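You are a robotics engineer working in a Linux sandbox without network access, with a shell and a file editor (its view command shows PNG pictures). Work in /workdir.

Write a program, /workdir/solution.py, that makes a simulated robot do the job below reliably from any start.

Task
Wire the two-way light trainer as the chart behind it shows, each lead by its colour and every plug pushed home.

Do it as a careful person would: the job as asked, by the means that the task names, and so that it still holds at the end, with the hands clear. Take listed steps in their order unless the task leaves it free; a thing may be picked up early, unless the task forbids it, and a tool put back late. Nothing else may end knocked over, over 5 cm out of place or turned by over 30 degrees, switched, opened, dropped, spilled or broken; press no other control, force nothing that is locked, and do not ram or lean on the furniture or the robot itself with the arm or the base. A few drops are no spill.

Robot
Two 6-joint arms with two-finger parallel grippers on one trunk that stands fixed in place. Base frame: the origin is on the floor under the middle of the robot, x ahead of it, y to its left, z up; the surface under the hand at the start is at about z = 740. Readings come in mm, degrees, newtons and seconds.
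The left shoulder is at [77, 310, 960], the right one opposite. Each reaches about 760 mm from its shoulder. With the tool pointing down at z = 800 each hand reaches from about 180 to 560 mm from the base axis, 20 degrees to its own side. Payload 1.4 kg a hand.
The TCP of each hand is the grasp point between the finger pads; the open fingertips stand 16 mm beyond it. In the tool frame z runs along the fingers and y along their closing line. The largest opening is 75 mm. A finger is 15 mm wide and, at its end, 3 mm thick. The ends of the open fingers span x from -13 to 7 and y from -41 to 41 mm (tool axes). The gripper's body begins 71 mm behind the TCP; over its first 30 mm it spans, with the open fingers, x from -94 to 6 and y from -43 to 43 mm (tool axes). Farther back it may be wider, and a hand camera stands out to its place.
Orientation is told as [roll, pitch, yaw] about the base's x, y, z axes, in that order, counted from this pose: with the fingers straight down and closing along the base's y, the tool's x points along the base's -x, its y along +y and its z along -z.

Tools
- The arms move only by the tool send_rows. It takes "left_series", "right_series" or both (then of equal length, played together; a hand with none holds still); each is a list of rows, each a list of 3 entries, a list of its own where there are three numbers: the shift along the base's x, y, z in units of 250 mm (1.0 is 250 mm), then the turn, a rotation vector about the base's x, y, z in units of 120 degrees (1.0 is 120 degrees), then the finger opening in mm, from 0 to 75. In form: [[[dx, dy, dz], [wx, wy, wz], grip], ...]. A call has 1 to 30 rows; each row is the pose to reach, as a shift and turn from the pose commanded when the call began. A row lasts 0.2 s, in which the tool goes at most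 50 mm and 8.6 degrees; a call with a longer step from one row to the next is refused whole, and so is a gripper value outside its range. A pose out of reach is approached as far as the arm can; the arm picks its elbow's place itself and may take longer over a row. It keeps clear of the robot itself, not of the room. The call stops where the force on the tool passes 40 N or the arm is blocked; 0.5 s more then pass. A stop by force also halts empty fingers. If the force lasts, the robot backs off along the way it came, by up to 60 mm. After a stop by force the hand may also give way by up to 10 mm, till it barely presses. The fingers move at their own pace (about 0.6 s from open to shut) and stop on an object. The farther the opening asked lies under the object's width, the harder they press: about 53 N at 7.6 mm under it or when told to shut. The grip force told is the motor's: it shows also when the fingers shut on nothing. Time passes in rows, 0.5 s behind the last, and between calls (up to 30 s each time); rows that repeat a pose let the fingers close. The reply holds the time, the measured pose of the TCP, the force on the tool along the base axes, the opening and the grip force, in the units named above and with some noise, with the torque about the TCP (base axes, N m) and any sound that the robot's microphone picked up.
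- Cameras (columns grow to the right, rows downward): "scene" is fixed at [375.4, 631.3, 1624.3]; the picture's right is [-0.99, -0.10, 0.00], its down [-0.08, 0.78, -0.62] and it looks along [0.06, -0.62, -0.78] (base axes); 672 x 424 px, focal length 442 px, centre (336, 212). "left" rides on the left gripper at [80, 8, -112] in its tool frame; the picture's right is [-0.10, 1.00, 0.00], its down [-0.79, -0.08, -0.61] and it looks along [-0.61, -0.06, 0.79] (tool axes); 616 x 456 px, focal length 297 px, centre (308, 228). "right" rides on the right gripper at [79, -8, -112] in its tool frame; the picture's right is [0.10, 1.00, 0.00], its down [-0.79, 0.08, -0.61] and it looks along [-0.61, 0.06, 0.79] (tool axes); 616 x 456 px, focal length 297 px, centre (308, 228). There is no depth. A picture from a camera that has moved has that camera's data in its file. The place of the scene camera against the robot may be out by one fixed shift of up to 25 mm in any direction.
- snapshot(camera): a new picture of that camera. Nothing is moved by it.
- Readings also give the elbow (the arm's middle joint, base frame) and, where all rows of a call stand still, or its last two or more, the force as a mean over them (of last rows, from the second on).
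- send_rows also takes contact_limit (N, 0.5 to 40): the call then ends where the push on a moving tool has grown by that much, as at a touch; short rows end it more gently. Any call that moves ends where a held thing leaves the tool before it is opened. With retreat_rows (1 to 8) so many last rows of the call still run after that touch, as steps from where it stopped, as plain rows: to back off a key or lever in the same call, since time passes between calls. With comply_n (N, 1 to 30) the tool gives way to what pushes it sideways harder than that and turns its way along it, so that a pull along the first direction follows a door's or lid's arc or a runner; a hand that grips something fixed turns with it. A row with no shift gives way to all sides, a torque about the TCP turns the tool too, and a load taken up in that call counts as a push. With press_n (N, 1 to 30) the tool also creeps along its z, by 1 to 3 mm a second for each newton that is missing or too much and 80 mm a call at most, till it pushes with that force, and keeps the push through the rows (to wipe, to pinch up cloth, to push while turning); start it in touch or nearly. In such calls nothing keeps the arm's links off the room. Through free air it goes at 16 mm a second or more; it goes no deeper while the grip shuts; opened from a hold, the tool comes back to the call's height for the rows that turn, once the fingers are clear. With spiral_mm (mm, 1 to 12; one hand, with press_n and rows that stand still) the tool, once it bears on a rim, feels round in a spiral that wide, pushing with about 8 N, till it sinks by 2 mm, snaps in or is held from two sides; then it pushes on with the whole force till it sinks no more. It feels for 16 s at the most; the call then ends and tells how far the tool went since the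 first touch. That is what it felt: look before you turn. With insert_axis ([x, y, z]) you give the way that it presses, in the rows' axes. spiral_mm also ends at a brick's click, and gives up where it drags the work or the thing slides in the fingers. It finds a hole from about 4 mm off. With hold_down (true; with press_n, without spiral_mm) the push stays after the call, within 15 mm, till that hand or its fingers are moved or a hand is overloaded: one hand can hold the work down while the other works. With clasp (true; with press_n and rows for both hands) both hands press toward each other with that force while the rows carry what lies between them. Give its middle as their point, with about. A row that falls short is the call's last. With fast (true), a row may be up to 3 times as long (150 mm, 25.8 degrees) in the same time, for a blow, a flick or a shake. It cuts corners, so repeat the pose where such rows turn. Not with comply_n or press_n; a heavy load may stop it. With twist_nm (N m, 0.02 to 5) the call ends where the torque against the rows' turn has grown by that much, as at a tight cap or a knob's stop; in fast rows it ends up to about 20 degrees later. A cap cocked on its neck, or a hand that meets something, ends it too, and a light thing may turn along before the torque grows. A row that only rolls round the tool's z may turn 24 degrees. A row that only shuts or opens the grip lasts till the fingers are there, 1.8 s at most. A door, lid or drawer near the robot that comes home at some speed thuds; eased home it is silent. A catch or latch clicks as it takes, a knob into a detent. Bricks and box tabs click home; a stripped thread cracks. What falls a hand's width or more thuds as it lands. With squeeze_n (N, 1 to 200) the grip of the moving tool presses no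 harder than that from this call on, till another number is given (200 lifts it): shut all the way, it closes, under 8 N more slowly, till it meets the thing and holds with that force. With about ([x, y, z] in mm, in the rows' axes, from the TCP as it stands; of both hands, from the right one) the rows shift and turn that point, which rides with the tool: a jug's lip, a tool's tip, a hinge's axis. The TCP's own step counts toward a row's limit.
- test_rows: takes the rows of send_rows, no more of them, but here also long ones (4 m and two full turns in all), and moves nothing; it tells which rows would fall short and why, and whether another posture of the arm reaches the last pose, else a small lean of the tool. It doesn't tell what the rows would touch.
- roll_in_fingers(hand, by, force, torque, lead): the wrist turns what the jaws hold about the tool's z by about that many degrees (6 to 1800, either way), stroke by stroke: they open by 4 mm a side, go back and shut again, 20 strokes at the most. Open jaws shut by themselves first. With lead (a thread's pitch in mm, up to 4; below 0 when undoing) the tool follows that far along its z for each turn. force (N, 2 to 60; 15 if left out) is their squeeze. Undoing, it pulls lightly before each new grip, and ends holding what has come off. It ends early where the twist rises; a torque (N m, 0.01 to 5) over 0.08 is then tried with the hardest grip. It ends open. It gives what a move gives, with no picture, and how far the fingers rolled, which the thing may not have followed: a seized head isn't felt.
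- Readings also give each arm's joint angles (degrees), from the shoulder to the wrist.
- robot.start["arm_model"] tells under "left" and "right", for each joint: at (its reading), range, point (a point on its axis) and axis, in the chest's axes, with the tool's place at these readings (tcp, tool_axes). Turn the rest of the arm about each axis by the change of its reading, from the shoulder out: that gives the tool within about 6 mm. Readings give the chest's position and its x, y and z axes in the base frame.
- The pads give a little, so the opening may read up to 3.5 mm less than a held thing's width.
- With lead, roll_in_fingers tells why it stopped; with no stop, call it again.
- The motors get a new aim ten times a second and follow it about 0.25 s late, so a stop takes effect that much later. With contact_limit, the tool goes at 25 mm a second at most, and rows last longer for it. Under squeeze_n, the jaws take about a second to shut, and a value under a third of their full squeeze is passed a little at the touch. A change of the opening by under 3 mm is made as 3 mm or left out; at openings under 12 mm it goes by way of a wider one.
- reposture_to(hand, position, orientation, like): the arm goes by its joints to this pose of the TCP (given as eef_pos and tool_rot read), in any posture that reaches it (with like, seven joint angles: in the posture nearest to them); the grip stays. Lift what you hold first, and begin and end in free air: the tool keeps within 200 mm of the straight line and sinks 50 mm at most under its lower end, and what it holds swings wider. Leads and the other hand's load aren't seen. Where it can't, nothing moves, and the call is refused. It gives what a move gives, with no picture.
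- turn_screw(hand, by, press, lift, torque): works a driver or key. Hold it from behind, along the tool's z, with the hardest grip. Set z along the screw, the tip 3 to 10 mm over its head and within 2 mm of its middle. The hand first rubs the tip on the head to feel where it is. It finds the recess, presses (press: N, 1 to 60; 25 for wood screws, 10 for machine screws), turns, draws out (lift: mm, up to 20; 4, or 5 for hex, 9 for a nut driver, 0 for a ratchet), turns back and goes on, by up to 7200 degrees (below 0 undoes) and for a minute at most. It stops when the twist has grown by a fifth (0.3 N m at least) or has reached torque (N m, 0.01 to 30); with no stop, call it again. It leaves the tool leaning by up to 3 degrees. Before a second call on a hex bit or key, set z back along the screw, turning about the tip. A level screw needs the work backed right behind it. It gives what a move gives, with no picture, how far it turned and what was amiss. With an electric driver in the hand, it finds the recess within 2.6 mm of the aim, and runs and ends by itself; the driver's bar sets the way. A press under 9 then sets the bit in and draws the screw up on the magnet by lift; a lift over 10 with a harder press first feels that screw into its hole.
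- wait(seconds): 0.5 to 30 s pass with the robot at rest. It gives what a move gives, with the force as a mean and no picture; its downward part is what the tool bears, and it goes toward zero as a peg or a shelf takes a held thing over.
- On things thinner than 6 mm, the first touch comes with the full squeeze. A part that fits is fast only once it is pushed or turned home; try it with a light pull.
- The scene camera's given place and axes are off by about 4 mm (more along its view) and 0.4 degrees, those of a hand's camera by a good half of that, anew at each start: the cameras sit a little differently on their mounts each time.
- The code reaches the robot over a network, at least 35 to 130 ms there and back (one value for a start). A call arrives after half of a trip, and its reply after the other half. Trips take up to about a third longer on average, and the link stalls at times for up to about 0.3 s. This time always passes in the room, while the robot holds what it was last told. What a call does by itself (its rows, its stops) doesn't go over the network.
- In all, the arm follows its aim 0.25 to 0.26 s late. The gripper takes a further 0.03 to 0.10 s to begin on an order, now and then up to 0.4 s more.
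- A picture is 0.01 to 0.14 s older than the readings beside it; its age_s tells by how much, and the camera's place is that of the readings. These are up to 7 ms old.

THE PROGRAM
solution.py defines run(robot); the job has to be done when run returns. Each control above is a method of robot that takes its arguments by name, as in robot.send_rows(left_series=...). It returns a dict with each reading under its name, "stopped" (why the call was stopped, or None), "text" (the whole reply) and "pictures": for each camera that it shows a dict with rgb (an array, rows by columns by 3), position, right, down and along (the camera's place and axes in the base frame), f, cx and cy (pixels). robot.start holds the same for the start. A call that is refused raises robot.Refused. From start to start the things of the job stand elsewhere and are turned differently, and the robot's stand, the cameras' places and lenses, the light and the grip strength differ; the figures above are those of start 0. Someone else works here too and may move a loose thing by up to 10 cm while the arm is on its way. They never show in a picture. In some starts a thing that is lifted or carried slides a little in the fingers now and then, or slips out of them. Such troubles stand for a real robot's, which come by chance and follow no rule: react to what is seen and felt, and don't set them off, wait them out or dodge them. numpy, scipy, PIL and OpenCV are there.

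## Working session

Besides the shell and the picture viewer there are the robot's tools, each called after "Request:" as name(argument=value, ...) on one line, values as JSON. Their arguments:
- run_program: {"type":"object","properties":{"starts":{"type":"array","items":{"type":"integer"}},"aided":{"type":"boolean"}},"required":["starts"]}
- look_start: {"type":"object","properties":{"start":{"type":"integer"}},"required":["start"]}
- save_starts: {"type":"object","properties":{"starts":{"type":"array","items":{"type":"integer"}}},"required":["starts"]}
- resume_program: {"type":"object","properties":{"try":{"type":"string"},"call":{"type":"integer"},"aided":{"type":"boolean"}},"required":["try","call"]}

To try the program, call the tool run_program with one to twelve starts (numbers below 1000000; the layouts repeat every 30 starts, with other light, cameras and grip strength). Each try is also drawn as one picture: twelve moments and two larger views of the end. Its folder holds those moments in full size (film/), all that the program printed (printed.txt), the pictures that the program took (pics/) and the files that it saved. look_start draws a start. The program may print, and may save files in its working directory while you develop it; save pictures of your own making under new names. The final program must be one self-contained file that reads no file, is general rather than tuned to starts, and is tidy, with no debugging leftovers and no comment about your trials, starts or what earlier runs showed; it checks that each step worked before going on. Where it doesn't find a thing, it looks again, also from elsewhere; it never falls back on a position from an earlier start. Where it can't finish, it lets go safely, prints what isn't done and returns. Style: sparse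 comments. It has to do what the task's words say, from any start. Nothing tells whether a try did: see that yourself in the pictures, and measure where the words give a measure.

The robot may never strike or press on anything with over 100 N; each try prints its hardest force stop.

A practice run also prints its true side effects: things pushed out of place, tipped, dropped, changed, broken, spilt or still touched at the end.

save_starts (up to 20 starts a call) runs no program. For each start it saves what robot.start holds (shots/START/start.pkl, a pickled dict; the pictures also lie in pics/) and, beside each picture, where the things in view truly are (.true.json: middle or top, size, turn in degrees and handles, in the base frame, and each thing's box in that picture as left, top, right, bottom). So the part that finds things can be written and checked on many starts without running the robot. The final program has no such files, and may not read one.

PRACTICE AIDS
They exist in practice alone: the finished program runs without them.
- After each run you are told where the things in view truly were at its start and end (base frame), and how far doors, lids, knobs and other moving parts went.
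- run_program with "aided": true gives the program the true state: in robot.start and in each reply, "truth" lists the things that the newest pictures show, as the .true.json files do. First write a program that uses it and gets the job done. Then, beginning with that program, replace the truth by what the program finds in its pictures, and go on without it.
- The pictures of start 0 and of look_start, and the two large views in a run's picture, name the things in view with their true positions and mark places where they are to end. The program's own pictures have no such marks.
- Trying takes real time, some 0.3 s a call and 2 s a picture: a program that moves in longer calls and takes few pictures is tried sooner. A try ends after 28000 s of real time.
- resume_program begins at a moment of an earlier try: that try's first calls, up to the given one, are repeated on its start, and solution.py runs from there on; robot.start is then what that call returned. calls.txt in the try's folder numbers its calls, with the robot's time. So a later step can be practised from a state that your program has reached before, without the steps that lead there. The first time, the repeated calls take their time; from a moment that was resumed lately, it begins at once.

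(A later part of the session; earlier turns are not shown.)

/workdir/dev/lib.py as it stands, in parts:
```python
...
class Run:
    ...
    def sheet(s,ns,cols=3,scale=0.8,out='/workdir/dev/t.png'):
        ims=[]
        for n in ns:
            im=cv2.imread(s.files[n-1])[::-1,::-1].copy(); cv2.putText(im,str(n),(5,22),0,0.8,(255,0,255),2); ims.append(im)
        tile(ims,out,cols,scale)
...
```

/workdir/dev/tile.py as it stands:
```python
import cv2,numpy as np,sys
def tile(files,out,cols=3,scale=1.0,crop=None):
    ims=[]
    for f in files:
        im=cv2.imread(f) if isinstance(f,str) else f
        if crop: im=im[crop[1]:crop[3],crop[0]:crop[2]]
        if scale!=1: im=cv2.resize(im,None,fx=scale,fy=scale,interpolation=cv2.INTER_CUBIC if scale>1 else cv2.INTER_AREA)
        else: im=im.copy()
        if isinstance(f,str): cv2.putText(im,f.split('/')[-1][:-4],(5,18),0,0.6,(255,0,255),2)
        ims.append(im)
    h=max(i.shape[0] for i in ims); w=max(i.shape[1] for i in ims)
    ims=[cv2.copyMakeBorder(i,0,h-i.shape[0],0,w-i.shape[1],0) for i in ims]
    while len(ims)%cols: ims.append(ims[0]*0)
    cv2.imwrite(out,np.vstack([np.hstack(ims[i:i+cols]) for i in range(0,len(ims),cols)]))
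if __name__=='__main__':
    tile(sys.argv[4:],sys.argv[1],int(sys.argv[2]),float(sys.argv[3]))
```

```bash
cd /workdir/dev && sed -n 283,295p p7_job.py && cat p5_move.py p6_plan.py
```

```text
        return direction(heading(self.trainer(cord_root(anchor)) - tool.p))

    def staging(self, goal):
        """The pose in the lane from which a held plug is lowered to a goal."""
        x, y, _ = self.local(goal)
        return Pose(np.r_[self.trainer([min(x, LANE + 20), y, 0])[:2], CARRY], goal.R)

    def carry(self, arm, goal, anchor):
        """Brings the held plug round the trainer's corner and along its front, to above a pose."""
        tool, last = arm.tool(), self.staging(goal)
        here = self.trainer.inv()(tool.p + 20 * self.slack(tool, anchor))[:2]
        stops = [self.trainer([x, y, 0]) for x, y in [here, *round_the_corner(*here)]]
        if norm((last.p - stops[-1])[:2]) > 150:


# A dying swing, which lets the joints settle in the middle of their friction.
DITHER = np.outer((-0.7, 0.6, -0.5, 0.4, -0.3, 0.15, 0.0), STICTION * [1, 1.35, -1, 1, 1, 1])
STRAIN = np.array([2.5, 3.2, 3.2, 5.5, 5.5, 6.0])


def glide(arm, start, goal, step=44.0, straight=True):
    """Tool poses from one joint vector to another, turning as the joints would."""
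    a, b, count = arm.fk(start), arm.fk(goal), 1
    while True:
        poses = []
        for s in np.linspace(0, 1, count + 1):
            pose, line = arm.fk(start + (goal - start) * s), a.p + (b.p - a.p) * s
            poses.append(Pose(line if straight else np.r_[pose.p[:2], line[2]], pose.R))
        worst = max(max(norm(u.p - v.p) / step, norm(rotvec(u.R @ v.R.T)) / 7.8) for u, v in zip(poses, poses[1:]))
        if worst <= 1:
            return poses[1:]
        count = max(count + 1, int(count * worst))


def route(arm, goals, **manner):
    return [pose for start, goal in zip(goals, goals[1:]) for pose in glide(arm, start, goal, **manner)]


def evenly(goals):
    """Joint goals along the same way, smoothed so that a dangling plug does not start to swing."""
    way = np.r_[0, np.cumsum(norm(np.diff(goals, axis=0)) + 1e-6)]
    steps = np.linspace(0, way[-1], int(np.clip(way[-1] / 2.5, 8, 25)))
    path = np.array([np.interp(steps, way, angles) for angles in np.transpose(goals)]).T
    return uniform_filter1d(np.pad(path, ((3, 3), (0, 0)), 'edge'), 6, axis=0, mode='nearest')[1:]


class Rig:
    """Moves the arms and takes pictures."""

    def __init__(self, robot):
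        self.robot = robot
        self.arms = [Arm(robot.start, side) for side in SIDES]
        self.snapped = False
        self.reply = robot.start  #DBG

    def play(self, arm, path):
        """Plays a list of tool poses; returns why it stopped, or None."""
        while path:
            turns = [rotvec(pose.R @ arm.aim.R.T) for pose in path[:30]]
            turns = list(itertools.takewhile(lambda turn: norm(turn) < 150, turns))
            rows = [[((pose.p - arm.aim.p) / 250).tolist(), (turn / 120).tolist(), float(arm.grip)]
                    for pose, turn in zip(path, turns)]
            reply = self.robot.send_rows(**{arm.side + '_series': rows})
            self.reply = reply  #DBG
            arm.read(reply)
            self.snapped |= 'snap' in str(reply.get('heard'))
            short = 'out of reach' in reply['text'] and norm(arm.force) < 6
            if 'out of reach' in reply['text']: dbg('  !! short', [l for l in reply['text'].splitlines() if 'out of reach' in l][0][55:160], [f.name for f in traceback.extract_stack()[-5:-1]])  #DBG
            arm.aim = arm.fk(arm.q) if reply['stopped'] or short else path[len(rows) - 1]
            arm.cmd, path = arm.joints_of(arm.aim, arm.q), path[len(rows):]
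            LOG.append(('move', dict(side=arm.side, q=arm.q, cmd=arm.cmd, text=reply['text'] if reply['stopped'] or reply.get('heard') else '', clock=reply['clock'], F=arm.force, opening=arm.opening, n=len(rows), by=[f.name for f in traceback.extract_stack()[-4:-1]])))  #DBG
            if reply['stopped'] or reply.get('heard'): dbg('  !!', reply['clock'], str(reply['stopped'])[:90], reply.get('heard'))  #DBG
            if reply['stopped']:
                return reply['stopped']
            if reply['clock'] > LIMIT: raise TimeoutError  #DBG
        return None

    def drive(self, arm, goals, then=(), **manner):
        """Goes through joint goals, which may lie beyond what the hand touches, and then through offsets."""
        return self.play(arm, route(arm, [arm.cmd, *goals], **manner) + route(arm, [goals[-1], *(goals[-1] + d for d in then)]))

    def held_back(self, arm, force):
        strain = STRAIN * np.interp(arm.q[2], (30, 70), (2.6, 1))
        return (norm(arm.force) > force and (np.abs(arm.cmd - arm.q) > strain).any()
                or norm(arm.aim.p - arm.fk(arm.q).p) > 32)

    def go(self, arm, goals, **manner):
        """A move that is meant to touch nothing; returns how far the joints then lag."""
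        stopped = self.drive(arm, goals, **manner)
        if stopped:
            raise Setback(stopped)
        if np.abs(arm.cmd - arm.q).max() > 3: dbg('  !! lag', arm.cmd - arm.q, 'q', arm.q, 'F', arm.force)  #DBG
        if self.held_back(arm, 6):
            self.drive(arm, [arm.q])
            raise Setback('the hand is held back')
        return arm.cmd - arm.q

    def move(self, arm, *goals, **manner):
        if goals:
            self.go(arm, goals, **manner)
            arm.allow_for_lag()

    def creep(self, arm, near, goal, within):
        """Comes up to near with each joint already turning towards goal; returns their lag, which then stays the same."""
        way, line = np.sign(goal - near), arm.fk(goal).p - arm.fk(near).p
        run, lag = way * np.maximum(0.6 * np.abs(goal - near) + STICTION, 2.8 * STICTION), 0.7 * way * STICTION
        for i in range(4):
            lag = self.go(arm, [near + lag - share * run for share in (1, 1, 0.75, 0.5, 0.25, 0)], step=20)
            off = norm(np.cross(arm.fk(arm.q).p - arm.fk(near).p, line)) / norm(line)
            if i and off < within + 3 * (i == 3):
                dbg('    crept', i + 1, arm.fk(arm.q).p - arm.fk(near).p)  #DBG
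                return lag
        raise Setback('the hand does not come into line')

    def tow(self, arm, *goals):
        """Moves what is held in short stages, and backs off if a lead holds it back."""
        path = route(arm, [arm.cmd, *goals], step=29)
        while path:
            back, count = arm.cmd, 2 + sum(norm(pose.p - arm.aim.p) < 62 for pose in path[2:5])
            stopped, path = self.play(arm, path[:count]), path[count:]
            self.check_held(arm)
            if stopped or self.held_back(arm, 4):
                dbg('  !! caught', arm.cmd - arm.q, 'F', arm.force)  #DBG
                self.drive(arm, [back])
                raise Setback('a lead is caught')

    def holding(self, arm):
        return arm.grip == 0 and arm.opening > arm.load

    def check_held(self, arm):
        if not self.holding(arm):
            raise Setback('the fingers are empty')

    def set_grip(self, arm, opening):
        arm.grip = opening
        self.play(arm, [arm.aim])

    def look(self, arm):
        reply = self.robot.snapshot(camera=arm.side)
        view = View(arm, reply['pictures'][arm.side])
        view.truth = reply.get('truth')  #DBG
        self.n = getattr(self, 'n', 0) + 1; view.n = self.n  #DBG
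        view.entry = dict(n=self.n, side=arm.side, picture={**reply['pictures'][arm.side], 'rgb': None}, truth=view.truth, opening=arm.opening, errors=arm.errors.copy(), shift=arm.mount_shift.copy(), q=view.q, place=self.calibration.place.copy(), seated=dict(self.seated), clock=self.reply['clock'], by=[f.name for f in traceback.extract_stack() if f.name not in ('scan', 'look')][-1])  #DBG
        LOG.append(('snap', view.entry))  #DBG
        return view


OPEN, SHUT, PINCH = 26.0, 11.2, 18.0
STANDOFF = 14.0
FLEX = 0.4
RELAY = 25.0
LANE = -115.0
# A short lead hangs this far below the hand that holds one of its plugs.
HANG = 368.0
ALOFT = TABLE + HANG + 70
CAMERA_SOLID = corners((60, 100), (-30, 30), (-92, -135))
MOTOR_SOLID = corners((5, -90), (-55, 55), (-100, -200))
# Room that is better left alone: the chart behind the trainer and the bench to its sides.
SOFT_SOLIDS = [corners((200, 450), (-330, 330), (-40, 300)), corners((-190, 450), (540, 900), (-40, 30)),
               corners((-190, 450), (-900, -560), (-40, 30))]

Plan = collections.namedtuple('Plan', 'cost risk arm target tool turn tilt roll skew direct', defaults=[None] * 8)
Tug = collections.namedtuple('Tug', 'cost arm target tool skew goal spot roll', defaults=[None] * 6 + [0])


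def hand_points(opening):
    return np.unique([a + (b - a) * s for solid in gripper_solids(opening) + [CAMERA_SOLID, MOTOR_SOLID]
                      for a, b in itertools.combinations(solid, 2) if norm(a - b) > 10
                      for s in (0, 0.25, 0.5, 0.75, 1)], axis=0)


def clearance(tools, points, solids):
    points = tools(points).astype(np.float32)
    low, high, least = points.min(1), points.max(1), np.full(len(points), 99.0)
    for solid in solids:
        a, b = np.float32(solid.min(0)), np.float32(solid.max(0))
        close = ((low < b + 15) & (high > a - 15)).all(1)
        gap = np.maximum(a - points[close], points[close] - b)
        least[close] = np.minimum(least[close], (norm(np.maximum(gap, 0)) + np.minimum(gap.max(-1), 0)).min(-1))
    return least


def grasp_poses(turn, tilt, roll, along, opening):
    """Tool poses in the frame of a lying plug, with the fingertips on the table."""
    R = hand_rotation(0, tilt, roll)
    z = -HALF - (R @ fingertips(opening).T)[..., 2, :].min(-1)
    hand = Pose(np.stack([-(R @ [2, 0, 16])[..., 0], -z * R[..., 2, 1] / R[..., 1, 1], z], -1), R)
    return Pose(np.multiply.outer(along, [1, 0, 0]), rot_z(turn)) @ hand


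def at_socket(socket, depth, R=np.eye(3), offset=(0, 0)):
    """A plug's pose in the trainer frame, with the tip of its pin at that depth."""
    return Pose([depth, SOCKET_Y[socket] + offset[0], offset[1]], R) @ Pose([-PIN, 0, 0])


def cord_root(socket):
    return np.array([-50.0, SOCKET_Y[socket], 0])


def spots_at(points, yaw):
    """Poses of lying plugs in the trainer frame."""
    return lying(points[..., 0], points[..., 1], yaw, -SOCKET_HEIGHT)


def aloft(arm, points, height=ALOFT):
    """Tool poses, high up, from which a held lead hangs over these points."""
    way = (points - arm.base) * [1, 1, 0]
    yaw = heading(way)
    return Pose(points * [1, 1, 0] + 22 * direction(yaw) + [0, 0, height],
                hand_rotation(yaw, np.interp(norm(way), (280, 600), (47, 77))))


class Planner:
    """Chooses arms, grasps and places to lay a plug down. Costs are on one scale; 30 is a doubtful step."""

    def __init__(self, calibration, seated):
        self.calibration, self.seated = calibration, seated
        self.arms, self.table, self.failures = calibration.arms, TableMap(), []
        self.turn, self.skew, self.roll, self.tilt, self.along = np.array(list(itertools.product(
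            (0, 180), (0, 10, -10, 20, -20, 30, -30), (0, 8, -8, 16, -16), (25, 16, 34, 6), (-3, -7))), float).T
        self.grasps = grasp_poses(self.turn + self.skew, self.tilt, self.roll, self.along * (1 - np.abs(self.skew) / 30), OPEN)
        self.holds = grasp_poses(0, self.tilt[:8], 0, self.along[:8], SHUT)
        self.style = (0.2 * np.abs(self.tilt - 25) + 0.2 * np.abs(self.roll) + self.roll ** 2 / 50 + self.turn / 40
                      + 0.1 * np.abs(self.skew) + self.skew ** 2 / 100 - 0.3 * (self.along + 3))
        self.open_hand, self.shut_hand = hand_points(OPEN), hand_points(SHUT)

    @property
    def trainer(self):
        return self.calibration.trainer

    def solids(self):
        return TRAINER_SOLIDS + [corners((-44, 0), SOCKET_Y[s] + np.array([-7, 7]), (-7, 7)) for s in self.seated]

    def table_cost(self, arm, tools):
        """The cost of putting the open hand at each of these poses; infinite where it cannot go."""
        leeway = np.minimum(arm.leeway(tools), arm.leeway(tools.moved([0, 0, 25])))
        cost, reached = np.full(len(leeway), np.inf), leeway > 1
        if reached.any():
            local = self.trainer.inv() @ tools[reached]
            cords = [corners((-80, -44), SOCKET_Y[s] + np.array([-15, 15]), (-30, 4)) for s in self.seated]
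            hard = clearance(local, self.open_hand, self.solids())
            soft = clearance(local, self.open_hand, SOFT_SOLIDS + cords)
            cost[reached] = np.where(hard < 3, np.inf, 5 * ramp(leeway[reached], 10, 0) + 12 * ramp(hard, 14, 3)
                                     + 15 * ramp(soft, 5, -30))
        return cost

    def socket_cost(self, arm, holds, socket):
        """For each way of holding a plug, the cost of pushing it home and the best roll about its pin."""
        rolls, costs = np.array([0, 12, -12]), []
        for roll in rolls:
            home, before = [at_socket(socket, depth, about(0, roll)) @ holds for depth in (HOME, -STANDOFF - 6)]
            leeway = np.minimum(arm.leeway(self.trainer @ home, 10), arm.leeway(self.trainer @ before, 3))
            room = clearance(home, self.shut_hand, TRAINER_SOLIDS)
            costs.append(np.where((leeway < 0) | (room < 0), np.inf,
                                  abs(roll) / 4 + 8 * ramp(leeway, 15, 0) + 10 * ramp(room, 4, 0)))
        return np.min(costs, 0), rolls[np.argmin(costs, 0)]

    def past_failures(self, point, skew=0, roll=0):
        return sum(8 + 12 * ramp(np.abs(skew - failed.skew) + np.abs(roll - failed.roll), 25, 0)
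                   for failed in self.failures if norm(failed.target.p - point) < 15)

    def pick(self, plug, socket):
        """The best way to pick a plug up: straight for its socket, or else to lay it down better."""
        tools, best = plug @ self.grasps, Plan(np.inf, np.inf)
        style = self.style + self.past_failures(plug.p, self.skew, self.roll)
        for arm in self.arms:
            onward = np.minimum(np.resize(self.socket_cost(arm, self.holds, socket)[0], len(style)) + self.turn, RELAY)
            cost = style + onward + 1e4 * (arm.leeway(tools) < 1)
            for batch in np.array_split(np.argsort(cost), 20):
                if cost[batch[0]] > min(best.cost, 1e3):
                    break
                total = cost[batch] + self.table_cost(arm, tools[batch])
                if total.min() < best.cost:
                    i = batch[total.argmin()]
                    best = Plan(total.min(), total.min() - onward[i], arm, plug, tools[i], self.turn[i], self.tilt[i],
                                self.roll[i], self.skew[i], onward[i] < RELAY)
        return best

    def best_spots(self, spots, cost, colour, socket, doubt=0.0):
        """Which of these places suit a plug that is to be taken on to a socket; returns them with their costs."""
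        footprint = spots(corners(np.linspace(-20 - doubt, 26 + doubt, 18), np.linspace(-18 - doubt, 18 + doubt, 16), (0,)))
        bare = np.minimum(self.table.at('wood', footprint) + self.table.at(colour, footprint), 1).mean(1)
        cost, tools = cost + 80 * (1 - bare), self.trainer @ spots @ self.grasps[0]
        takers = [(arm, min(self.socket_cost(arm, self.holds[:1], socket)[0][0], RELAY)) for arm in self.arms]
        best = np.argsort(cost + np.min([extra + 45 * (arm.leeway(tools) < 1) for arm, extra in takers], 0))[:200]
        return best, cost[best] + np.min([extra + np.minimum(self.table_cost(arm, tools[best]), 45)
                                          for arm, extra in takers], 0)

    def resting_place(self, arm, hold, colour, socket, anchor, nearby):
        """Where to lay a held plug so that some arm can take it from there to its socket."""
        grid = corners(np.arange(-140, -50, 12), np.arange(-378, 379, 18), np.arange(-120, 121, 20))
        spots = spots_at(grid, grid[:, 2])
        cord, tools = spots([[-55, 0, 0]])[:, 0], self.trainer @ spots @ hold
        cost = (0.02 * np.abs(grid[:, 2]) + 0.01 * np.abs(grid[:, 1] - SOCKET_Y[socket]) + 10 * ramp(cord[:, 0], -165, -200)
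                + 1e3 * (arm.leeway(tools) < 1))
        if anchor is not None:
            cost += np.maximum(0, norm(cord - cord_root(anchor)) + 130 - CORD_LENGTH[colour]) / 2
        if nearby:
            cost += 0.15 * np.abs(norm((tools.p - arm.tool().p)[:, :2]) - 45)
        best, cost = self.best_spots(spots, cost, colour, socket)
        cost += self.table_cost(arm, tools[best])
        if cost.min() > 500:
            raise Setback('there is no place to lay the plug down')
        dbg('  rest', cost.min(), grid[best[cost.argmin()]])  #DBG
        return self.trainer @ spots[best[cost.argmin()]]

    def landing(self, arm, colour, y, socket):
        """Where to let the dangling twin come down while the held plug is brought to y; returns the cost too."""
        grid = corners(np.arange(-146, -60, 8), np.r_[-230:-109:10, 110:231:10], (0,))
        spots = spots_at(grid + [0, y, 0], heading(grid - [LANE, 0, 0]))
        cost = (20 * (grid[:, 1] * (SOCKET_Y[socket] - y) < 0) + 0.06 * (230 - np.abs(grid[:, 1]))
                + 10 * ramp(grid[:, 0], -120, -150)
                + 1e3 * (arm.leeway(aloft(arm, (self.trainer @ spots @ Pose([PIN, 0, 0])).p)) < 2))
        best, cost = self.best_spots(spots, cost, colour, socket, 12)
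        return cost.min(), self.trainer @ spots[best[cost.argmin()]]

    def traces(self, colour, anchor, plug):
        """The cord of a free plug on the map: points from the plug's end on, and the length of cord up to each."""
        if plug is not None:
            path = self.table.trace(colour, plug([-TAIL, 0, 0]), plug.yaw + 180, 270)
            yield path, 5.0 * np.arange(len(path))
        if anchor is not None:
            path = self.table.trace(colour, cord_root(anchor), 180, CORD_LENGTH[colour])
            yield path[::-1], CORD_LENGTH[colour] - 10 - 5.0 * np.arange(len(path))[::-1]

    def pinches(self, colour, anchor, path, lengths):
        """The clearest points of a traced cord, each with the best way to pinch it."""
        cords, lengths = spots_at(path[2:-2], heading(path[:-4] - path[4:]))[::3], lengths[2:-2:3]
        core, flanks = [cords(corners(np.arange(-12, 13, 2), ys, (0,))) for ys in ((0,), (-13, -10, -7, 7, 10, 13))]
        raised = (anchor is not None) & (CORD_LENGTH[colour] - lengths < 105)
        costs = (30 * (1 - self.table.at(colour, core).mean(1)) + 90 * (1 - self.table.at('wood', flanks).mean(1))
                 + lengths / 20 + 1e3 * (raised | (lengths < 20)) + [self.past_failures(p) for p in self.trainer(cords.p)])
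        turn, skew, tilt = corners((0, 180), (0, 22, -22, 44, -44), (8, 20)).T
        grasps = grasp_poses(turn + skew, tilt, 0, 0 * turn, PINCH)
        for i in np.argsort(costs)[:8]:
            tools = self.trainer @ cords[i] @ grasps
            for arm in self.arms:
                cost = costs[i] + self.table_cost(arm, tools) + skew ** 2 / 100 + tilt / 10
                if cost.min() < 100:
                    best = cost.argmin()
                    yield Tug(cost[best], arm, self.trainer @ cords[i], tools[best], skew[best]), lengths[i]

    def drag(self, pinch, length, end, colour, socket, anchor):
        """Adds to a pinch the goal that leaves the trailing plug, now at end, in the best place."""
        start = self.trainer.inv()(pinch.target.p)
        turn, far, _ = corners(np.arange(0, 360, 12), np.arange(30, 331, 20), (0,)).T
        shifts = far[:, None] * direction(turn)
        goals = start + shifts
        pull = (goals - end) * [1, 1, 0]
        moved = norm(pull) - length - TAIL
        line = end + np.linspace(0.1, 1, 16)[:, None, None] * pull
        barred = (((line[..., 0] > -4) & (line[..., 0] < 106) & (np.abs(line[..., 1]) < 275)).any(0) | (moved < 35)
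                  | (goals[:, 0] < TABLE_EDGE + 12) | (goals[:, 0] > 160) | (np.abs(goals[:, 1]) > 490))
        if anchor is not None:
            barred |= norm(goals - cord_root(anchor)) > CORD_LENGTH[colour] - length - 30
        tools = Pose(pinch.tool.p + shifts @ self.trainer.R.T + [0, 0, 10], np.tile(pinch.tool.R, (len(far), 1, 1)))
        cost = (0.12 * np.abs(wrap(heading(pull) - heading(start - end))) + far / 50
                + 1e3 * (barred | (pinch.arm.leeway(tools) < 1)))
        spots = spots_at(end + moved[:, None] * direction(heading(pull)), heading(-pull))
        best, cost = self.best_spots(spots, cost, colour, socket, 6)
        halfway = tools[best].moved((pinch.tool.p - tools[best].p) / 2 + [0, 0, 20])
        cost += (self.table_cost(pinch.arm, tools[best]) + self.table_cost(pinch.arm, halfway)) / 3
        i = best[cost.argmin()]
        return pinch._replace(cost=pinch.cost + cost.min(), goal=tools[i], spot=self.trainer @ spots[i])

    def tug(self, colour, socket, anchor, plug):
        """The best way to draw a plug into the open by its cord."""
        best, plug = Tug(500), plug and self.trainer.inv() @ plug
        for path, lengths in self.traces(colour, anchor, plug):
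            if len(path) > 6:
                end = plug.p if plug else np.r_[path[0], 0] + (lengths[0] + TAIL) * direction(heading(path[0] - path[4]))
                for pinch, length in sorted(self.pinches(colour, anchor, path, lengths), key=lambda p: p[0].cost):
                    if pinch.cost < best.cost:
                        best = min(best, self.drag(pinch, length, end, colour, socket, anchor), key=lambda t: t.cost)
        return best


class Approach:
    """A held plug in front of its socket."""

    def __init__(self, arm, frame, hold, socket, roll):
        self.arm, self.frame, self.hold, self.socket, self.roll = arm, frame, hold, socket, roll

    @property
    def pin(self):
        return self.hold.inv()([PIN, 0, 0])

    def tool(self, depth, offset=(0, 0)):
        return self.frame @ at_socket(self.socket, depth, about(0, self.roll), offset) @ self.hold

    def aim(self, depth, force=0.0, offset=(0, 0), torque=(0, 0)):
        """Joint goal that pushes with a force; it bears down a little, as the tip rises under load."""
        q = self.arm.solve(self.tool(depth, offset))
        return q + self.arm.give(q, self.frame.R @ [force, 0, -0.15 * force], self.pin, self.frame.R @ [0, *torque])

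    def push(self, force, torque=(0, 0)):
        return self.aim(HOME + FLEX * force, force, torque=torque)

    def tip(self):
        return (self.frame.inv() @ self.arm.tool())(self.pin) - [0, SOCKET_Y[self.socket], 0]

    def most_force(self):
        """The hardest push that the wrist bears in this posture."""
        return min(30, 26 / np.abs(self.aim(HOME, 1) - self.aim(HOME)).max())
```

```bash
cd /workdir/dev && cat p4_plug.py p4b_hand.py; cat lib.py summ.py lg.sh cfg.sh mk.sh
```

```text
def ring(x, radius):
    t = np.radians(np.arange(0, 360, 45))
    return np.stack([0 * t + x, radius * np.cos(t), radius * np.sin(t)], -1)


PLUG_BODY = np.vstack([corners((1 - BODY, BODY - 1), (-HALF, HALF), (-4.4, 4.4)),
                       corners((1 - BODY, BODY - 1), (-4.4, 4.4), (-HALF, HALF)), ring(-BODY, 5.2), ring(BODY, 5.2)])
PLUG_TAIL = np.vstack([ring(-BODY, 3.9), ring(-TAIL, 2.5)])
PLUG_PIN = np.vstack([ring(BODY, 2.0), ring(PIN, 2.0)])
TRAINER_SOLIDS = [corners((-2, 102), (-271, 271), (-40, 36)), corners((12, 92), (-225, 105), (34, 50)),
                  corners((25, 80), (-215, -163), (34, 72))]
FLANKS = corners(np.arange(-13, 14), np.r_[-16:-8, 9:17], (2 - HALF,))
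PLUG_TOP = corners(np.arange(-13, 13), np.arange(-3, 3.1, 1), (HALF,))

Plug = collections.namedtuple('Plug', 'score pose dirt')


def colour_features(rgb, free=1.0):
    """Log ratios red/green and blue/green and log brightness, with the wood as reference."""
    image = rgb.astype(np.float32)
    r, g, b = np.moveaxis(image + 1, -1, 0)
    wood = (r > 1.08 * g) & (r < 1.5 * g) & (b < 0.75 * g) & (b > 0.42 * g) & (g > 70) & (free > 0)
    if wood.sum() > 500:
        image = image * (np.float32([205, 165, 100]) / np.median(image[wood], 0))
        image[(r > 248) & (g > 215) & (b > 0.45 * g) & (b < 0.8 * g)] = 230, 185, 112  # wood in glare
    r, g, b = np.moveaxis(np.log(blur(image, 0.6) + 10), -1, 0)
    return r - g, b - g, (r + g + b) / 3


def colour_map(features, colour):
    red, blue, light = features
    tests = {
        'blue': lambda: [ramp(blue - red, -0.1, 0.45), ramp(blue, -0.1, 0.1)],
        'green': lambda: [ramp(red, -0.05, -0.4), ramp(blue, -0.1, -0.35)],
        'orange': lambda: [ramp(red, 0.33, 0.52), ramp(blue + 0.5 * light, 1.85, 1.65) + ramp(light, 4.45, 4.65)],
        'brown': lambda: [ramp(red + 0.25 * blue, 0.14, 0.26), ramp(light, 4.85, 4.5), ramp(blue, -0.95, -0.75)],
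        'grey': lambda: [ramp(blue - red, -0.55, -0.3), ramp(blue - red, 0.3, 0.1), ramp(red, -0.2, -0.08),
                         ramp(light, 4.1, 4.4)],
        'black': lambda: [ramp(light, 4.7, 4.3), ramp(red, 0.36, 0.24), ramp(red, -0.25, -0.1), ramp(blue, 0.3, 0.1)],
        'shade': lambda: [ramp(blue + 0.4 * np.maximum(0, 3.9 - light), -0.33, -0.43)],
        'wood': lambda: [ramp(red, 0.08, 0.14), ramp(red, 0.45, 0.36), ramp(blue, -0.28, -0.38), ramp(light, 4.2, 4.5)],
        'yellow': lambda: [ramp(blue, -0.85, -1.05), ramp(red, 0.42, 0.34), ramp(red, 0.0, 0.08), ramp(light, 4.3, 4.5)],
    }
    return np.min(tests[colour](), 0).astype(np.float32)


def strangers(colour):
    """The bright colours that cannot be taken for this one."""
    return [c for c in ('green', 'blue', 'orange') if c != colour and (c, colour) != ('orange', 'brown')]


def yellow_labels(rgb, camera):
    """Trainer poses suggested by its yellow supply label."""
    mask = colour_map(colour_features(rgb), 'yellow') > 0.5
    mask = cv2.morphologyEx(mask.astype(np.uint8), cv2.MORPH_CLOSE, np.ones((3, 3), np.uint8))
    found = []
    for contour in cv2.findContours(mask, cv2.RETR_EXTERNAL, cv2.CHAIN_APPROX_NONE)[0]:
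        if len(contour) > 30:
            outline = camera.on_level(contour[:, 0], TABLE + SOCKET_HEIGHT + YELLOW_LABEL[2])[:, :2].astype(np.float32)
            centre, size, angle = cv2.minAreaRect(outline)
            if 50 < min(size) and max(size) < 110 and cv2.contourArea(outline) > 0.7 * size[0] * size[1]:
                yaw = (angle + 45) % 90 - 45
                place = np.r_[centre, TABLE + SOCKET_HEIGHT] - rot_z(yaw) @ (YELLOW_LABEL * [1, 1, 0])
                found.append((abs(min(size) - 72) + abs(max(size) - 80), Pose(place, rot_z(yaw))))
    return found


def lying(x, y, yaw, table=TABLE):
    return Pose(np.stack([x, y, 0 * x + table + HALF], -1), rot_z(yaw))


class Patch:
    """An enlarged cut-out of some maps, on which solids can be drawn to a fraction of a pixel."""

    def __init__(self, camera, maps, centre, radius):
        depth = max((centre - camera.pose.p) @ camera.pose.R[:, 2], 40.0)
        zoom = 2.5 * depth / camera.f
        size = int(2.5 * 2 * radius)
        self.camera = Camera(camera.pose, camera.f * zoom,
                             (camera.centre - camera.project(centre)) * zoom + size / 2)
        warp = np.c_[np.eye(2) * zoom, self.camera.centre - camera.centre * zoom]
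        self.maps = [cv2.warpAffine(m, warp, (size, size)) for m in maps]

    def draw(self, solids, pose):
        mask = np.zeros(self.maps[0].shape, np.uint8)
        for solid in solids:
            hull = cv2.convexHull((self.camera.project(pose(solid)) * 16).astype(np.int32))
            cv2.fillConvexPoly(mask, hull, 255, cv2.LINE_AA, 4)
        return mask.astype(np.float32) / 255


def climb(score, start, steps, evaluations=90):
    simplex = np.vstack([start, start + np.diag(steps)])
    return minimize(lambda x: -score(x), start, method='Nelder-Mead',
                    options={'initial_simplex': simplex, 'maxfev': evaluations, 'xatol': 0.1, 'fatol': 1e9}).x


class TableScan:
    """Looks for plugs that lie on the table in one picture."""

    def __init__(self, rgb, camera, free, hidden):
        self.camera = camera
        self.free = free * (1 - camera.silhouette(hidden, rgb.shape, 1))
        self.features = colour_features(rgb, self.free)
        self.wood = colour_map(self.features, 'wood')
        self.other = {c: colour_map(self.features, c) for c in CHART}
        # The blurred rim of a blue cord looks grey, and wood in deep shade looks black.
        shade = self.other['black'] * colour_map(self.features, 'shade')
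        self.other['black'] -= cv2.morphologyEx(shade, cv2.MORPH_OPEN, np.ones((4, 4), np.uint8)).clip(0, shade)
        self.other['grey'] *= 1 - cv2.dilate(self.other['blue'], np.ones((5, 5), np.uint8))

    def sees(self, points):
        steep = norm(points - self.camera.pose.p) < 2.0 * (self.camera.pose.p[2] - TABLE)
        return steep & (self.camera.sample([self.free], points)[0] > 0.99)

    def candidates(self, colour, centre, radius):
        """Peaks of a bar-shaped filter, turned in steps, over the table seen from above."""
        axis = np.arange(-radius, radius + 1, 2.0)
        y, x = np.meshgrid(centre[1] + axis, centre[0] + axis)
        points = np.stack([x, y, 0 * x + TABLE + HALF], -1)
        own, wood, free = self.camera.sample([self.other[colour] * self.free, self.wood * self.free, self.free], points)
        own *= np.linalg.norm(points - self.camera.pose.p, axis=-1) < 3.0 * (self.camera.pose.p[2] - TABLE)
        dy, dx = np.meshgrid(np.arange(-24, 25, 2.0), np.arange(-24, 25, 2.0))
        responses = []
        for angle in np.radians(np.arange(0, 180, 15)):
            along = np.abs(dx * np.cos(angle) + dy * np.sin(angle))
            across = np.abs(dy * np.cos(angle) - dx * np.sin(angle))
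            core, flank = 1.0 * (along < 15) * (across < 5), 1.0 * (along < 15) * (across > 11) * (across < 17)
            responses.append(cv2.filter2D(own, -1, core / core.sum() - 0.7 * flank / flank.sum()))
        best = np.max(responses, 0) * (blur(wood, 10) > 0.15 * blur(free, 10))
        peaks = np.argwhere((best > 0.42) & (best == cv2.dilate(best, np.ones((5, 5), np.uint8))))
        peaks = sorted(map(tuple, peaks), key=lambda rc: -best[rc])[:6]
        return [np.array([x[rc], y[rc], 15.0 * np.argmax([r[rc] for r in responses])]) for rc in peaks]

    def fit(self, colour, start):
        """Fits the plug's outline; returns its score and pose."""
        others = np.max([m for c, m in self.other.items() if c != colour], 0) * (1 - self.other[colour])
        patch = Patch(self.camera, [self.other[colour], others, self.free, self.wood], lying(*start).p, 62)
        own, others, free, wood = patch.maps
        gain = (2 * own - 1 + 0.7 * others) * free
        x = climb(lambda x: (gain * patch.draw([PLUG_BODY, PLUG_TAIL], lying(*x))).sum(), start, [2, 2, 8])
        pose = lying(*x)
        body = patch.draw([PLUG_BODY], pose)
        margin = cv2.dilate(body, np.ones((19, 19), np.uint8)) - cv2.dilate(body, np.ones((7, 7), np.uint8))

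        def share(image, mask, unseen):
            return ((image * mask * free).sum() + 20 * unseen) / ((mask * free).sum() + 20)

        def outside(solid):
            return patch.draw([solid], pose) * (1 - body)

        cord = max(share(own, outside(np.vstack([ring(-TAIL, 1), ring(-TAIL - 16, 1) + [0, s, -1]])), 0.4)
                   for s in range(-8, 9, 2))
        score = (share(own + 0.5 * others, body, 0) - share(own, margin, 0)
                 + 0.4 * (share(own, outside(PLUG_TAIL), 0.4) + cord - 2)
                 - 0.3 * share(own, outside(PLUG_PIN * [1, 1.8, 1.8]), 0.4)
                 - 0.3 * share(own, outside(np.vstack([ring(PIN + 3, 1.5), ring(PIN + 12, 1.5)])), 0.2)
                 - ramp(share(wood, margin, 0), 0.25, 0.0) * 0.5
                 - ramp((body * free).sum() / (body.sum() + 1), 0.85, 0.3))
        return score, pose

    def dirt(self, colour, pose):
        """How much lies where the fingers would go; a cord across the plug counts double."""
        free = self.free * (1 - self.camera.silhouette([pose(PLUG_BODY)], self.free.shape, 3))
        wood, own, seen = self.camera.sample([self.wood, self.other[colour], free], pose(FLANKS)[None])
        bright = np.max([self.other[c] for c in strangers(colour)], 0)
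        return (((1 - wood + own) * seen).sum() / (seen.sum() + 20)
                + self.camera.sample([bright], pose(PLUG_TOP)[None])[0].mean())

    def plugs(self, colour, centre, radius):
        fits = [self.fit(colour, start + [0, 0, flip])
                for start in self.candidates(colour, centre, radius) for flip in (0, 180)]
        found = []
        for score, pose in sorted(fits, key=lambda f: -f[0]):
            if score > 0.3 and all(norm(pose.p - other.pose.p) > 11 for other in found):
                found.append(Plug(score, pose, self.dirt(colour, pose)))
        return found

    def cord(self, colour, near):
        """The piece of cord that runs through or close by a pose, or None."""
        shift, turn, _ = corners(np.arange(-12, 12.1, 0.5), np.arange(-30, 31, 10), (0,)).T
        poses = near @ Pose(np.outer(shift, [0, 1, 0]), rot_z(turn))
        core, flanks = [self.camera.sample([self.other[colour] * self.free], poses(corners(np.arange(-9, 10), ys, (2 - HALF,))))[0]
                        for ys in ((-1, 0, 1), (-6, 6))]
        score = core.mean(1) - flanks.mean(1) - np.abs(shift) / 80
        return poses[score.argmax()] if score.max() > 0.3 else None


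class TableMap:
    """The table round the trainer as last seen from above: bare wood and each lead's colour."""
    POINTS = corners(np.arange(-200, 261, 2), np.arange(-560, 561, 2), (2 - SOCKET_HEIGHT,)).reshape(231, 561, 3)
    TURNS = np.array([0, 8, -8, 20, -20])

    def __init__(self):
        self.layers = {name: np.zeros(self.POINTS.shape[:2], np.float32) for name in ('wood', *CHART)}

    def update(self, scan, trainer):
        points = trainer(self.POINTS)
        seen = scan.sees(points) & (self.POINTS[..., 0] > TABLE_EDGE)
        for name, image in {'wood': scan.wood, **scan.other}.items():
            self.layers[name][seen] = scan.camera.sample([blur(image, 0.6)], points)[0][seen]

    def at(self, name, points):
        cells = np.float32((points[..., :2] - self.POINTS[0, 0, :2]) / 2)
        return cv2.remap(self.layers[name], cells[..., 1], cells[..., 0], cv2.INTER_LINEAR)

    def trace(self, colour, start, yaw, length):
        """Follows a cord from a point in steps of 5 mm, as far as it shows."""
        paths, yaws, scores = start[None, None, :2], np.array([yaw]), np.zeros(1)
        best, best_path = 0, paths[0]
        for _ in range(int(length / 5)):
            yaws = yaws[:, None] + self.TURNS
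            ends = paths[:, -1:] + 5 * direction(yaws)[..., :2]
            fresh = (norm(ends[:, :, None] - paths[:, None, :-3]) > 5).all(-1)
            scores = (scores[:, None] + 2.5 * self.at(colour, ends) * fresh - self.at('wood', ends) - 0.15
                      - np.abs(self.TURNS) / 50).ravel()
            order, ends, yaws = np.argsort(-scores), ends.reshape(-1, 2), yaws.ravel()
            keep = order[np.sort(np.unique(np.c_[ends // 2, yaws // 12][order], axis=0, return_index=True)[1])[:200]]
            paths = np.concatenate([paths[keep // len(self.TURNS)], ends[keep, None]], 1)
            yaws, scores = yaws[keep], scores[keep]
            if scores[0] > best:
                best, best_path = scores[0], paths[0]
            elif scores[0] < best - 16:
                break
        return best_path


def plug_edges():
    """Pairs of points just inside and just outside the edges that show in the fingers, with weights."""
    edges = [((14.4, y, 5.4), (0.5, 0, 0.87), 1.0) for y in (-4, -3.3, -2.6, 2.6, 3.3, 4)]
    edges += [((-14.2, y, 5.6), (0.5, 0, 0.87), 0.3) for y in (-3, -1, 1, 3)]
    for s in (1, -1):
        edges += [((-14.4, 4.2 * s, -5.3), (-0.5, 0.2 * s, -0.85), 0.7), ((-14.5, 5.2 * s, -4.8), (-0.35, 0.7 * s, -0.6), 0.7),
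                  ((-14.3, 5.9 * s, -3), (0, s, 0), 0.4), ((-23.5, 2.5 * s, 0), (0, s, 0), 0.3)]
    points, normals, weights = map(np.array, zip(*edges))
    return points, normals, weights


def fit_hold(view, colour, hold, spread):
    """Corrects the pose of the plug in the fingers by its edges in the picture."""
    features = colour_features(view.rgb, view.free)
    image = np.log(blur(view.rgb.astype(np.float32), 0.5) + 12)
    wood, own = colour_map(features, 'wood'), colour_map(features, colour)
    points, normals, weights = plug_edges()
    changes = corners(np.arange(-10, 10.1, 1), np.arange(-5, 5.1, 1 / 3), np.arange(-14, 14.1, 2))
    plugs = hold.inv() @ Pose(np.insert(changes[:, :2], 1, 0, 1), about(1, changes[:, 2]))
    inner, outer = [view.in_hand.sample([image, wood, own], plugs(points + d * normals)) for d in (-0.6, 0.6)]
    contrast = norm(inner[0] - outer[0])
    score = contrast / (contrast + 0.2)
    rim = weights != 0.3
    deep, far = [view.in_hand.sample([wood, own], plugs(points + d * normals)) for d in (-1.5, 1.5)]
    score += rim * (-0.6 * deep[0] + (0.4 * (deep[1] - far[1]) if colour in ('green', 'blue', 'orange') else 0))
    total = score @ weights - 1.2 * np.log1p(((changes / spread) ** 2).sum(1) / 2)
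    best = total.argmax()
    near = np.exp(4 * (total - total[best])) * (np.abs(changes - changes[best]) <= (4, 2, 4)).all(1)
    change = near @ changes / near.sum()
    return (hold.inv() @ Pose([change[0], 0, change[1]], about(1, change[2]))).inv(), change, score[best] @ weights / weights.sum()


def stray_cord(view, colour, hold):
    """The share of the held plug that is covered by a brightly coloured cord of another lead."""
    features = colour_features(view.rgb, view.free)
    others = np.max([colour_map(features, c) for c in strangers(colour)], 0)
    return view.in_hand.sample([others], hold.inv()(PLUG_TOP)[None])[0].mean()
import json,sys,os,glob
PARTS=[p for p in sorted(os.listdir('/workdir/dev')) if p[0]=='p' and p[1].isdigit() and p.endswith('.py')]
for _p in PARTS: exec(compile(open('/workdir/dev/'+_p).read(),'/workdir/dev/'+_p,'exec'))
np.set_printoptions(precision=1,suppress=True,linewidth=170)
def dbg(*a): pass
class Run:
    def __init__(s,name):
        s.dir=glob.glob(f'/workdir/runs/*{name}')[-1]
        s.log,s.start=pickle.load(open(s.dir+'/log.pkl','rb'))
        s.snaps={e['n']:e for t,e in s.log if t=='snap'}
        s.files=sorted((f for f in glob.glob(s.dir+'/pics/*.png') if not f.split('/')[-1].startswith('000') and 'scene' not in f),key=lambda f:int(f.split('/')[-1].split('_')[0]))
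        s.arms={x:Arm(s.start,x) for x in SIDES}
    def view(s,n,final=False):
        import copy
        e=s.snaps[n]; a=copy.copy(s.arms[e['side']]); a.errors=e['errors']; a.mount_shift=e['shift']; a.opening=e['opening']; a.q=e['q']
        v=View(a,{**e['picture'],'rgb':cv2.imread(s.files[n-1])[...,::-1].copy()}); v.truth=e['truth']; v.n=n; v.entry=e
        v.trainer=Pose(e['place'][:3],rot_z(e['place'][3])); return v
    def sheet(s,ns,cols=3,scale=0.8,out='/workdir/dev/t.png'):
        ims=[]
        for n in ns:
            im=cv2.imread(s.files[n-1])[::-1,::-1].copy(); cv2.putText(im,str(n),(5,22),0,0.8,(255,0,255),2); ims.append(im)
        tile(ims,out,cols,scale)
def zoomed(v,cam,centre,half=60,z=5):
    u,w=cam.project(np.array(centre,float))
    M=np.array([[z,0,(half-u)*z],[0,z,(half-w)*z]])
    im=cv2.warpAffine(np.ascontiguousarray(v.rgb[...,::-1]),M,(2*half*z,2*half*z),flags=cv2.INTER_CUBIC)
    return im,Camera(cam.pose,cam.f*z,cam.centre*z+M[:,2])
def outline(im,cam,solids,pose,col):
    for s in solids: cv2.polylines(im,[cv2.convexHull((cam.project(pose(s))*16).astype(np.int32))],True,col,1,cv2.LINE_AA,4)
from tile import tile
import re,glob,sys
SH={'the lead is not where it was':'NOTTHERE','the fingers are empty':'EMPTY','the fingers stand on something':'STAND','a lead is caught':'CAUGHT','the hand is held back':'HELD','the pin does not find the socket':'NOPIN','the grip is not clean':'UNCLEAN','another cord is between the fingers':'STRAY','no plug within reach was found':'LOST','the plug has not gone in':'NOTIN','there is more than the cord between the fingers':'FAT'}
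for f in sorted(glob.glob('/workdir/runs/%s*/dbg.txt'%sys.argv[1]),key=lambda f:int(f.split('start')[1].split('/')[0])):
    if len(sys.argv)>2 and f.split('start')[1].split('/')[0] not in sys.argv[2:]: continue
    out=''; last=None
    for l in open(f):
        w=l.split()
        if l.startswith('== again'): out+=f' again{w[2]}'
        elif l.startswith('== '): out+=(f' |{w[1][:3]}' if w[1]!=last else '')+f' {float(w[2]):.0f}'; last=w[1]
        elif l.startswith(' plan'): out+=f's{w[2]}{w[3][0]}'
        elif l.startswith(' tug'): out+='t'
        elif l.startswith('  grip') and float(w[1])<6.5 and float(w[1])>1.2: out+='T'
        elif l.startswith('  rest'): out+='R'
        elif l.startswith('   met'): out+='.'
        elif l.startswith('   push'): push=w[1][:2]+('*' if w[-1]=='True' else '?')
        elif l.startswith('   eased'): out+=push
        elif l.startswith('  SETBACK'): m=l[10:].strip(); out+='!'+SH.get(m,m[:25])
        elif l.startswith('  !! short'): out+='~'
        elif l.startswith('END'): out+=' '+l.strip().split('MB')[0]
    print(f.split('/')[-2][4:]+':',out)
#!/bin/bash
# lg.sh run from to [extra-exclude]
awk -v a=$2 -v b=$3 '/^== /{t=($2=="again")?$NF:$3} t+0>=a && t+0<=b' /workdir/runs/*$1/dbg.txt | grep -v "sight\|     true$\|shift\|${4:-zzzz}" | sed 's#turn/tilt/roll/skew##; s/\.0\b//g; s/, /,/g' | cut -c1-150
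#!/bin/bash
# cfg.sh LIMIT ONLY FILM
cd /workdir/dev; sed -i "s/^LOG, LIMIT, ONLY, FILM = .*/LOG, LIMIT, ONLY, FILM = [], $1, $2, $3  #DBG/" p1_geom.py; ./mk.sh
#!/bin/bash
# usage: mk.sh parts... -> solution.py
cd /workdir/dev; cat p[1-9]*_*.py > ../solution.py; python3 -m py_compile ../solution.py && wc -l ../solution.py
```

```bash
cd /workdir/dev && python3 summ.py 023; ./lg.sh 023_start2 430 640 "crept\|scan\|hold" | head -70
```

```text
start0:  |gre 59s11lR 103s11r.17* 149s0l.22* |blu 199s1r.17* 252s10r.17* |bla 295s6rtR 359s6r.26* 442s4r.29? again422* |gre 530s5l.22* 610s7r.26* |bro 665s3l.29? again317* 773s2l.17* |ora 818s8r.24? again817* 912s9r.23? again917* END 1005.6 [] 
start1:  |gre 60s11r.23? again1117* 130s0l.26? again017* |blu 200s1r.29? again126* 300s10r.17* |bla 342s6rt!a pose is out of reach 395s6rtR 478s6r.26? again617* 570s4r.25? again430* |gre 656s5l.22* 731s7r.23? again717* |bro 804s3l.17* 883s2r.27? again226* |ora 969s8r.23? again817* 1063s9r.23? again917* END 1142.0 [] 
start2:  |gre 58s11r..22* 122s0l.22* |blu 168s1rR 212s1l.25? again122* 293s10r.17* |bla 336s6r.17* 416s4rR!STRAY 456s4ltT!CAUGHT 487s4ltT!CAUGHT 515s4lt!NOTTHERE 546s4lt!NOTTHERE 590s4lt!NOTTHERE 623s4l!NOTTHERE 660s4lt!NOTTHERE |gre 701s7l.22* 778s5r.28? again517* |bro 860s3lt..22* 940s2l.22* |ora 983s8r.25? again830* 1088s9r.17* |bla 1148s4rtT!CAUGHT 1178s4r.... END 1250.8 [4] 
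start4:  |blu 61s1r.17* 109s10r.17* |gre 148s11lR 193s11r.17* 243s0l.17* |bla 304s6rR!CAUGHT 360s6r.24? again617* 488s4rT!EMPTY 510s4r....26? again417* |gre 616s7r!STAND 655s5l.30? 748s7r.23? again717* |bro 822s3l..30? again322* 952s2r.29? again217* |ora 1032s8r.23? again817* 1127s9r.17* END 1182.5 [] 
start5:  |gre 56s11lR 91s11r.23* 144s0l.17* |blu 187s1rR!CAUGHT 218s1rtT 248s1l.24? again117* 335s10r.24* |bla 384s4r.22* 458s6l.30? again617* |gre 532s5l.29? again517* 632s7l.30? again717* |bro 709s3l.26* 784s2l.17* |ora 828s8r.25? again817* 924s9r.17* END 987.2 [] 
start7:  |gre 58s11l.30? again1122* 153s0l.22* |blu 195s1rR 240s1l.24? again117* 318s10r.25? again1017* |bla 385s6r.17* 457s4l.27? again417* |gre 526s7l....17* 626s5r.30? again530* |bro 714s3l.26? again3!the plug has left its soc 814s3l.17* 876s2l.25? again2!the plug has left its soc 934s2lt.25? again226* |ora 1018s8r.27? again817* 1108s9r.26? again917* END 1198.3 [] 
start9:  |blu 78s1r.22* 134s10r.17* |gre 174s11rR!STRAY 204s11r.23? again1122* 283s0lt!EMPTY 307s0ltT 332s0l....26? again022* |bla 434s6r.17* 514s4rR!HELD 543s4ltT!CAUGHT 568s4rtT 612tT 671s4r.28? again422* |gre 749s5l.22* 843s7r.24? again722* |bro 916s3ltT 944s3l!STAND 968s3ltT 996s3l....30? again330? 1132s2l.17* again322* |ora 1196s8r END 1250.8 [8, 9] 
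start14:  |gre 55s11lR 94s11r.17* 136s0l.17* |blu 178s1rR 219s1l.22* 277s10r..17* |bla 327s6rR!CAUGHT 368s4r.17* 437s6l.17* |gre 481s7lR!the hand does not come in 557s7r.26? again717* 664s5r.28? again517* |bro 745s3l..22* 827s2l.17* |ora 868s8r.17* 933s9r.22* END 995.8 [] 
start17:  |blu 35s1r.30? again122* 112s10rR 140s10r.22?!no arm reaches the socket |gre 191s11rR 234s11r~~~~~!the hand does not come in 256s11rtR 294s11r.23? again1125? 377s0rtT again1122* 422s0rR!STRAY 451s0r!NOTTHERE 458s0r.17* |bla 501s6r.25? again617* 599s4r.17* |gre 642t!LOST |bro 660t!LOST |ora 667s8r.22?!no arm reaches the socket 739s9rR!no arm reaches the socket 773s9r..........R!NOPIN!no arm reaches the socket 908s9rR!no arm reaches the socket 942s9r.22?!no arm reaches the socket!no arm reaches the socket |gre 997t!LOST |bro 1024t!LOST |gre 1038t!LOST |bro 1067t!LOST END 1085.8 [2, 3, 5, 7, 8, 9, 10] 
start27:  |gre 55s11rR 95s11r.23? again1126* 163s0l.23? again0!the plug has left its soc 244s0l.22* |blu 304s1ltT 332s1l.23? again122* 422s10r.17* |bla 468s6r..22* 570s4lR!STRAY 609s4lR!UNCLEAN 643tT!CAUGHT 688s4l.27? again426* |gre 763s7l.30? again7!the plug has left its soc 856s7r.26? again722* 972s5l.27? again517* |bro 1040s3l.27? again326* 1150s2l.24? again226* |ora 1226s8r END 1250.3 [8, 9] 
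== black 455.9 [0,1,6,10,11]
 plan black 4 left 0 0 44.20000076293945 [-82.9,81.7] 40.9  0 25 0 0 True
 tug 32.8 left [-148,15.2] [-136.7,-94.4] [-109.1,-4.3] 73
  touch [-0.5,0.1,1.4] gap 2.2 F [-0.5,0.1,6.4]
  grip 4.2
  !! caught [2.1,1.1,-1.9,-2.8,-3.7,0.7] F [-0.8,7.4,0.2]
  SETBACK a lead is caught
== black 487 [0,1,6,10,11]
 plan black 4 left 0 0 54.20000076293945 [-102.6,70.4] 57.4  0 25 0 0 True
 tug 35.7 right [-146.5,-12.4] [-106.5,-136.3] [-104.6,-42.1] 89
  touch [0,0.4,1.3] gap 1.8 F [-0.8,-1,5.3]
  grip 2.6
  !! caught [-2.8,0.1,2.4,7.3,7,-1.3] F [0.4,9.6,-0.3]
  SETBACK a lead is caught
== black 514.8 [0,1,6,10,11]
 plan black 4 left 0 0 86.0999984741211 [-137.3,-65.6] -130.9  0 25 0 0 True
 tug 49.2 left [-66.9,116.2] [-167.2,4.9] [-90.5,120.6] 56.5
  SETBACK the lead is not where it was
== black 546.2 [0,1,6,10,11]
 plan black 4 left 0 0 84.80000305175781 [-137.5,-65] -131.1  0 25 0 0 True
 tug 58.2 right [-72.8,90.1] [-95.1,-122.3] [-56.1,35.5] 75.9
  SETBACK the lead is not where it was
== black 589.5 [0,1,6,10,11]
  !! lag [-0.1,2.2,-3.4,2.3,0.5,-0] q [46.5,52.4,46.5,71.9,96.7,49.3] F [-3.1,-3.5,-1.2]
 plan black 4 left 0 0 88.5999984741211 [-139.6,-68.7] -130.2  0 25 0 0 True
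 tug 64 left [-59.8,132.2] [-166.8,52.6] [-87.3,139.2] 47.1
  SETBACK the lead is not where it was
== black 622.6 [0,1,6,10,11]
 plan black 4 left 0 0 82.9000015258789 [-137.8,-67.3] -131  0 25 0 0 True
  SETBACK the lead is not where it was
```

```bash
cd /workdir/dev && python3 -c "
from lib import *
r=Run('023_start2')
print([(n,r.snaps[n]['by'],round(r.snaps[n]['clock'])) for n in range(45,72)])
r.sheet([49,51,52,53,55,57,58,60,62],3,0.8)"
```

```text
[(45, 'inspect', 343), (46, 'inspect', 348), (47, 'grasp', 353), (48, 'grasp', 360), (49, 'lift', 368), (50, 'insert', 399), (51, 'inspect', 423), (52, 'grasp', 431), (53, 'lift', 440), (54, 'inspect', 457), (55, 'inspect', 459), (56, 'inspect', 461), (57, 'grasp', 470), (58, 'inspect', 489), (59, 'grasp', 499), (60, 'inspect', 517), (61, 'inspect', 518), (62, 'inspect', 520), (63, 'inspect', 524), (64, 'inspect', 528), (65, 'inspect', 532), (66, 'inspect', 536), (67, 'grasp', 543), (68, 'inspect', 550), (69, 'inspect', 558), (70, 'inspect', 560), (71, 'inspect', 563)]
```

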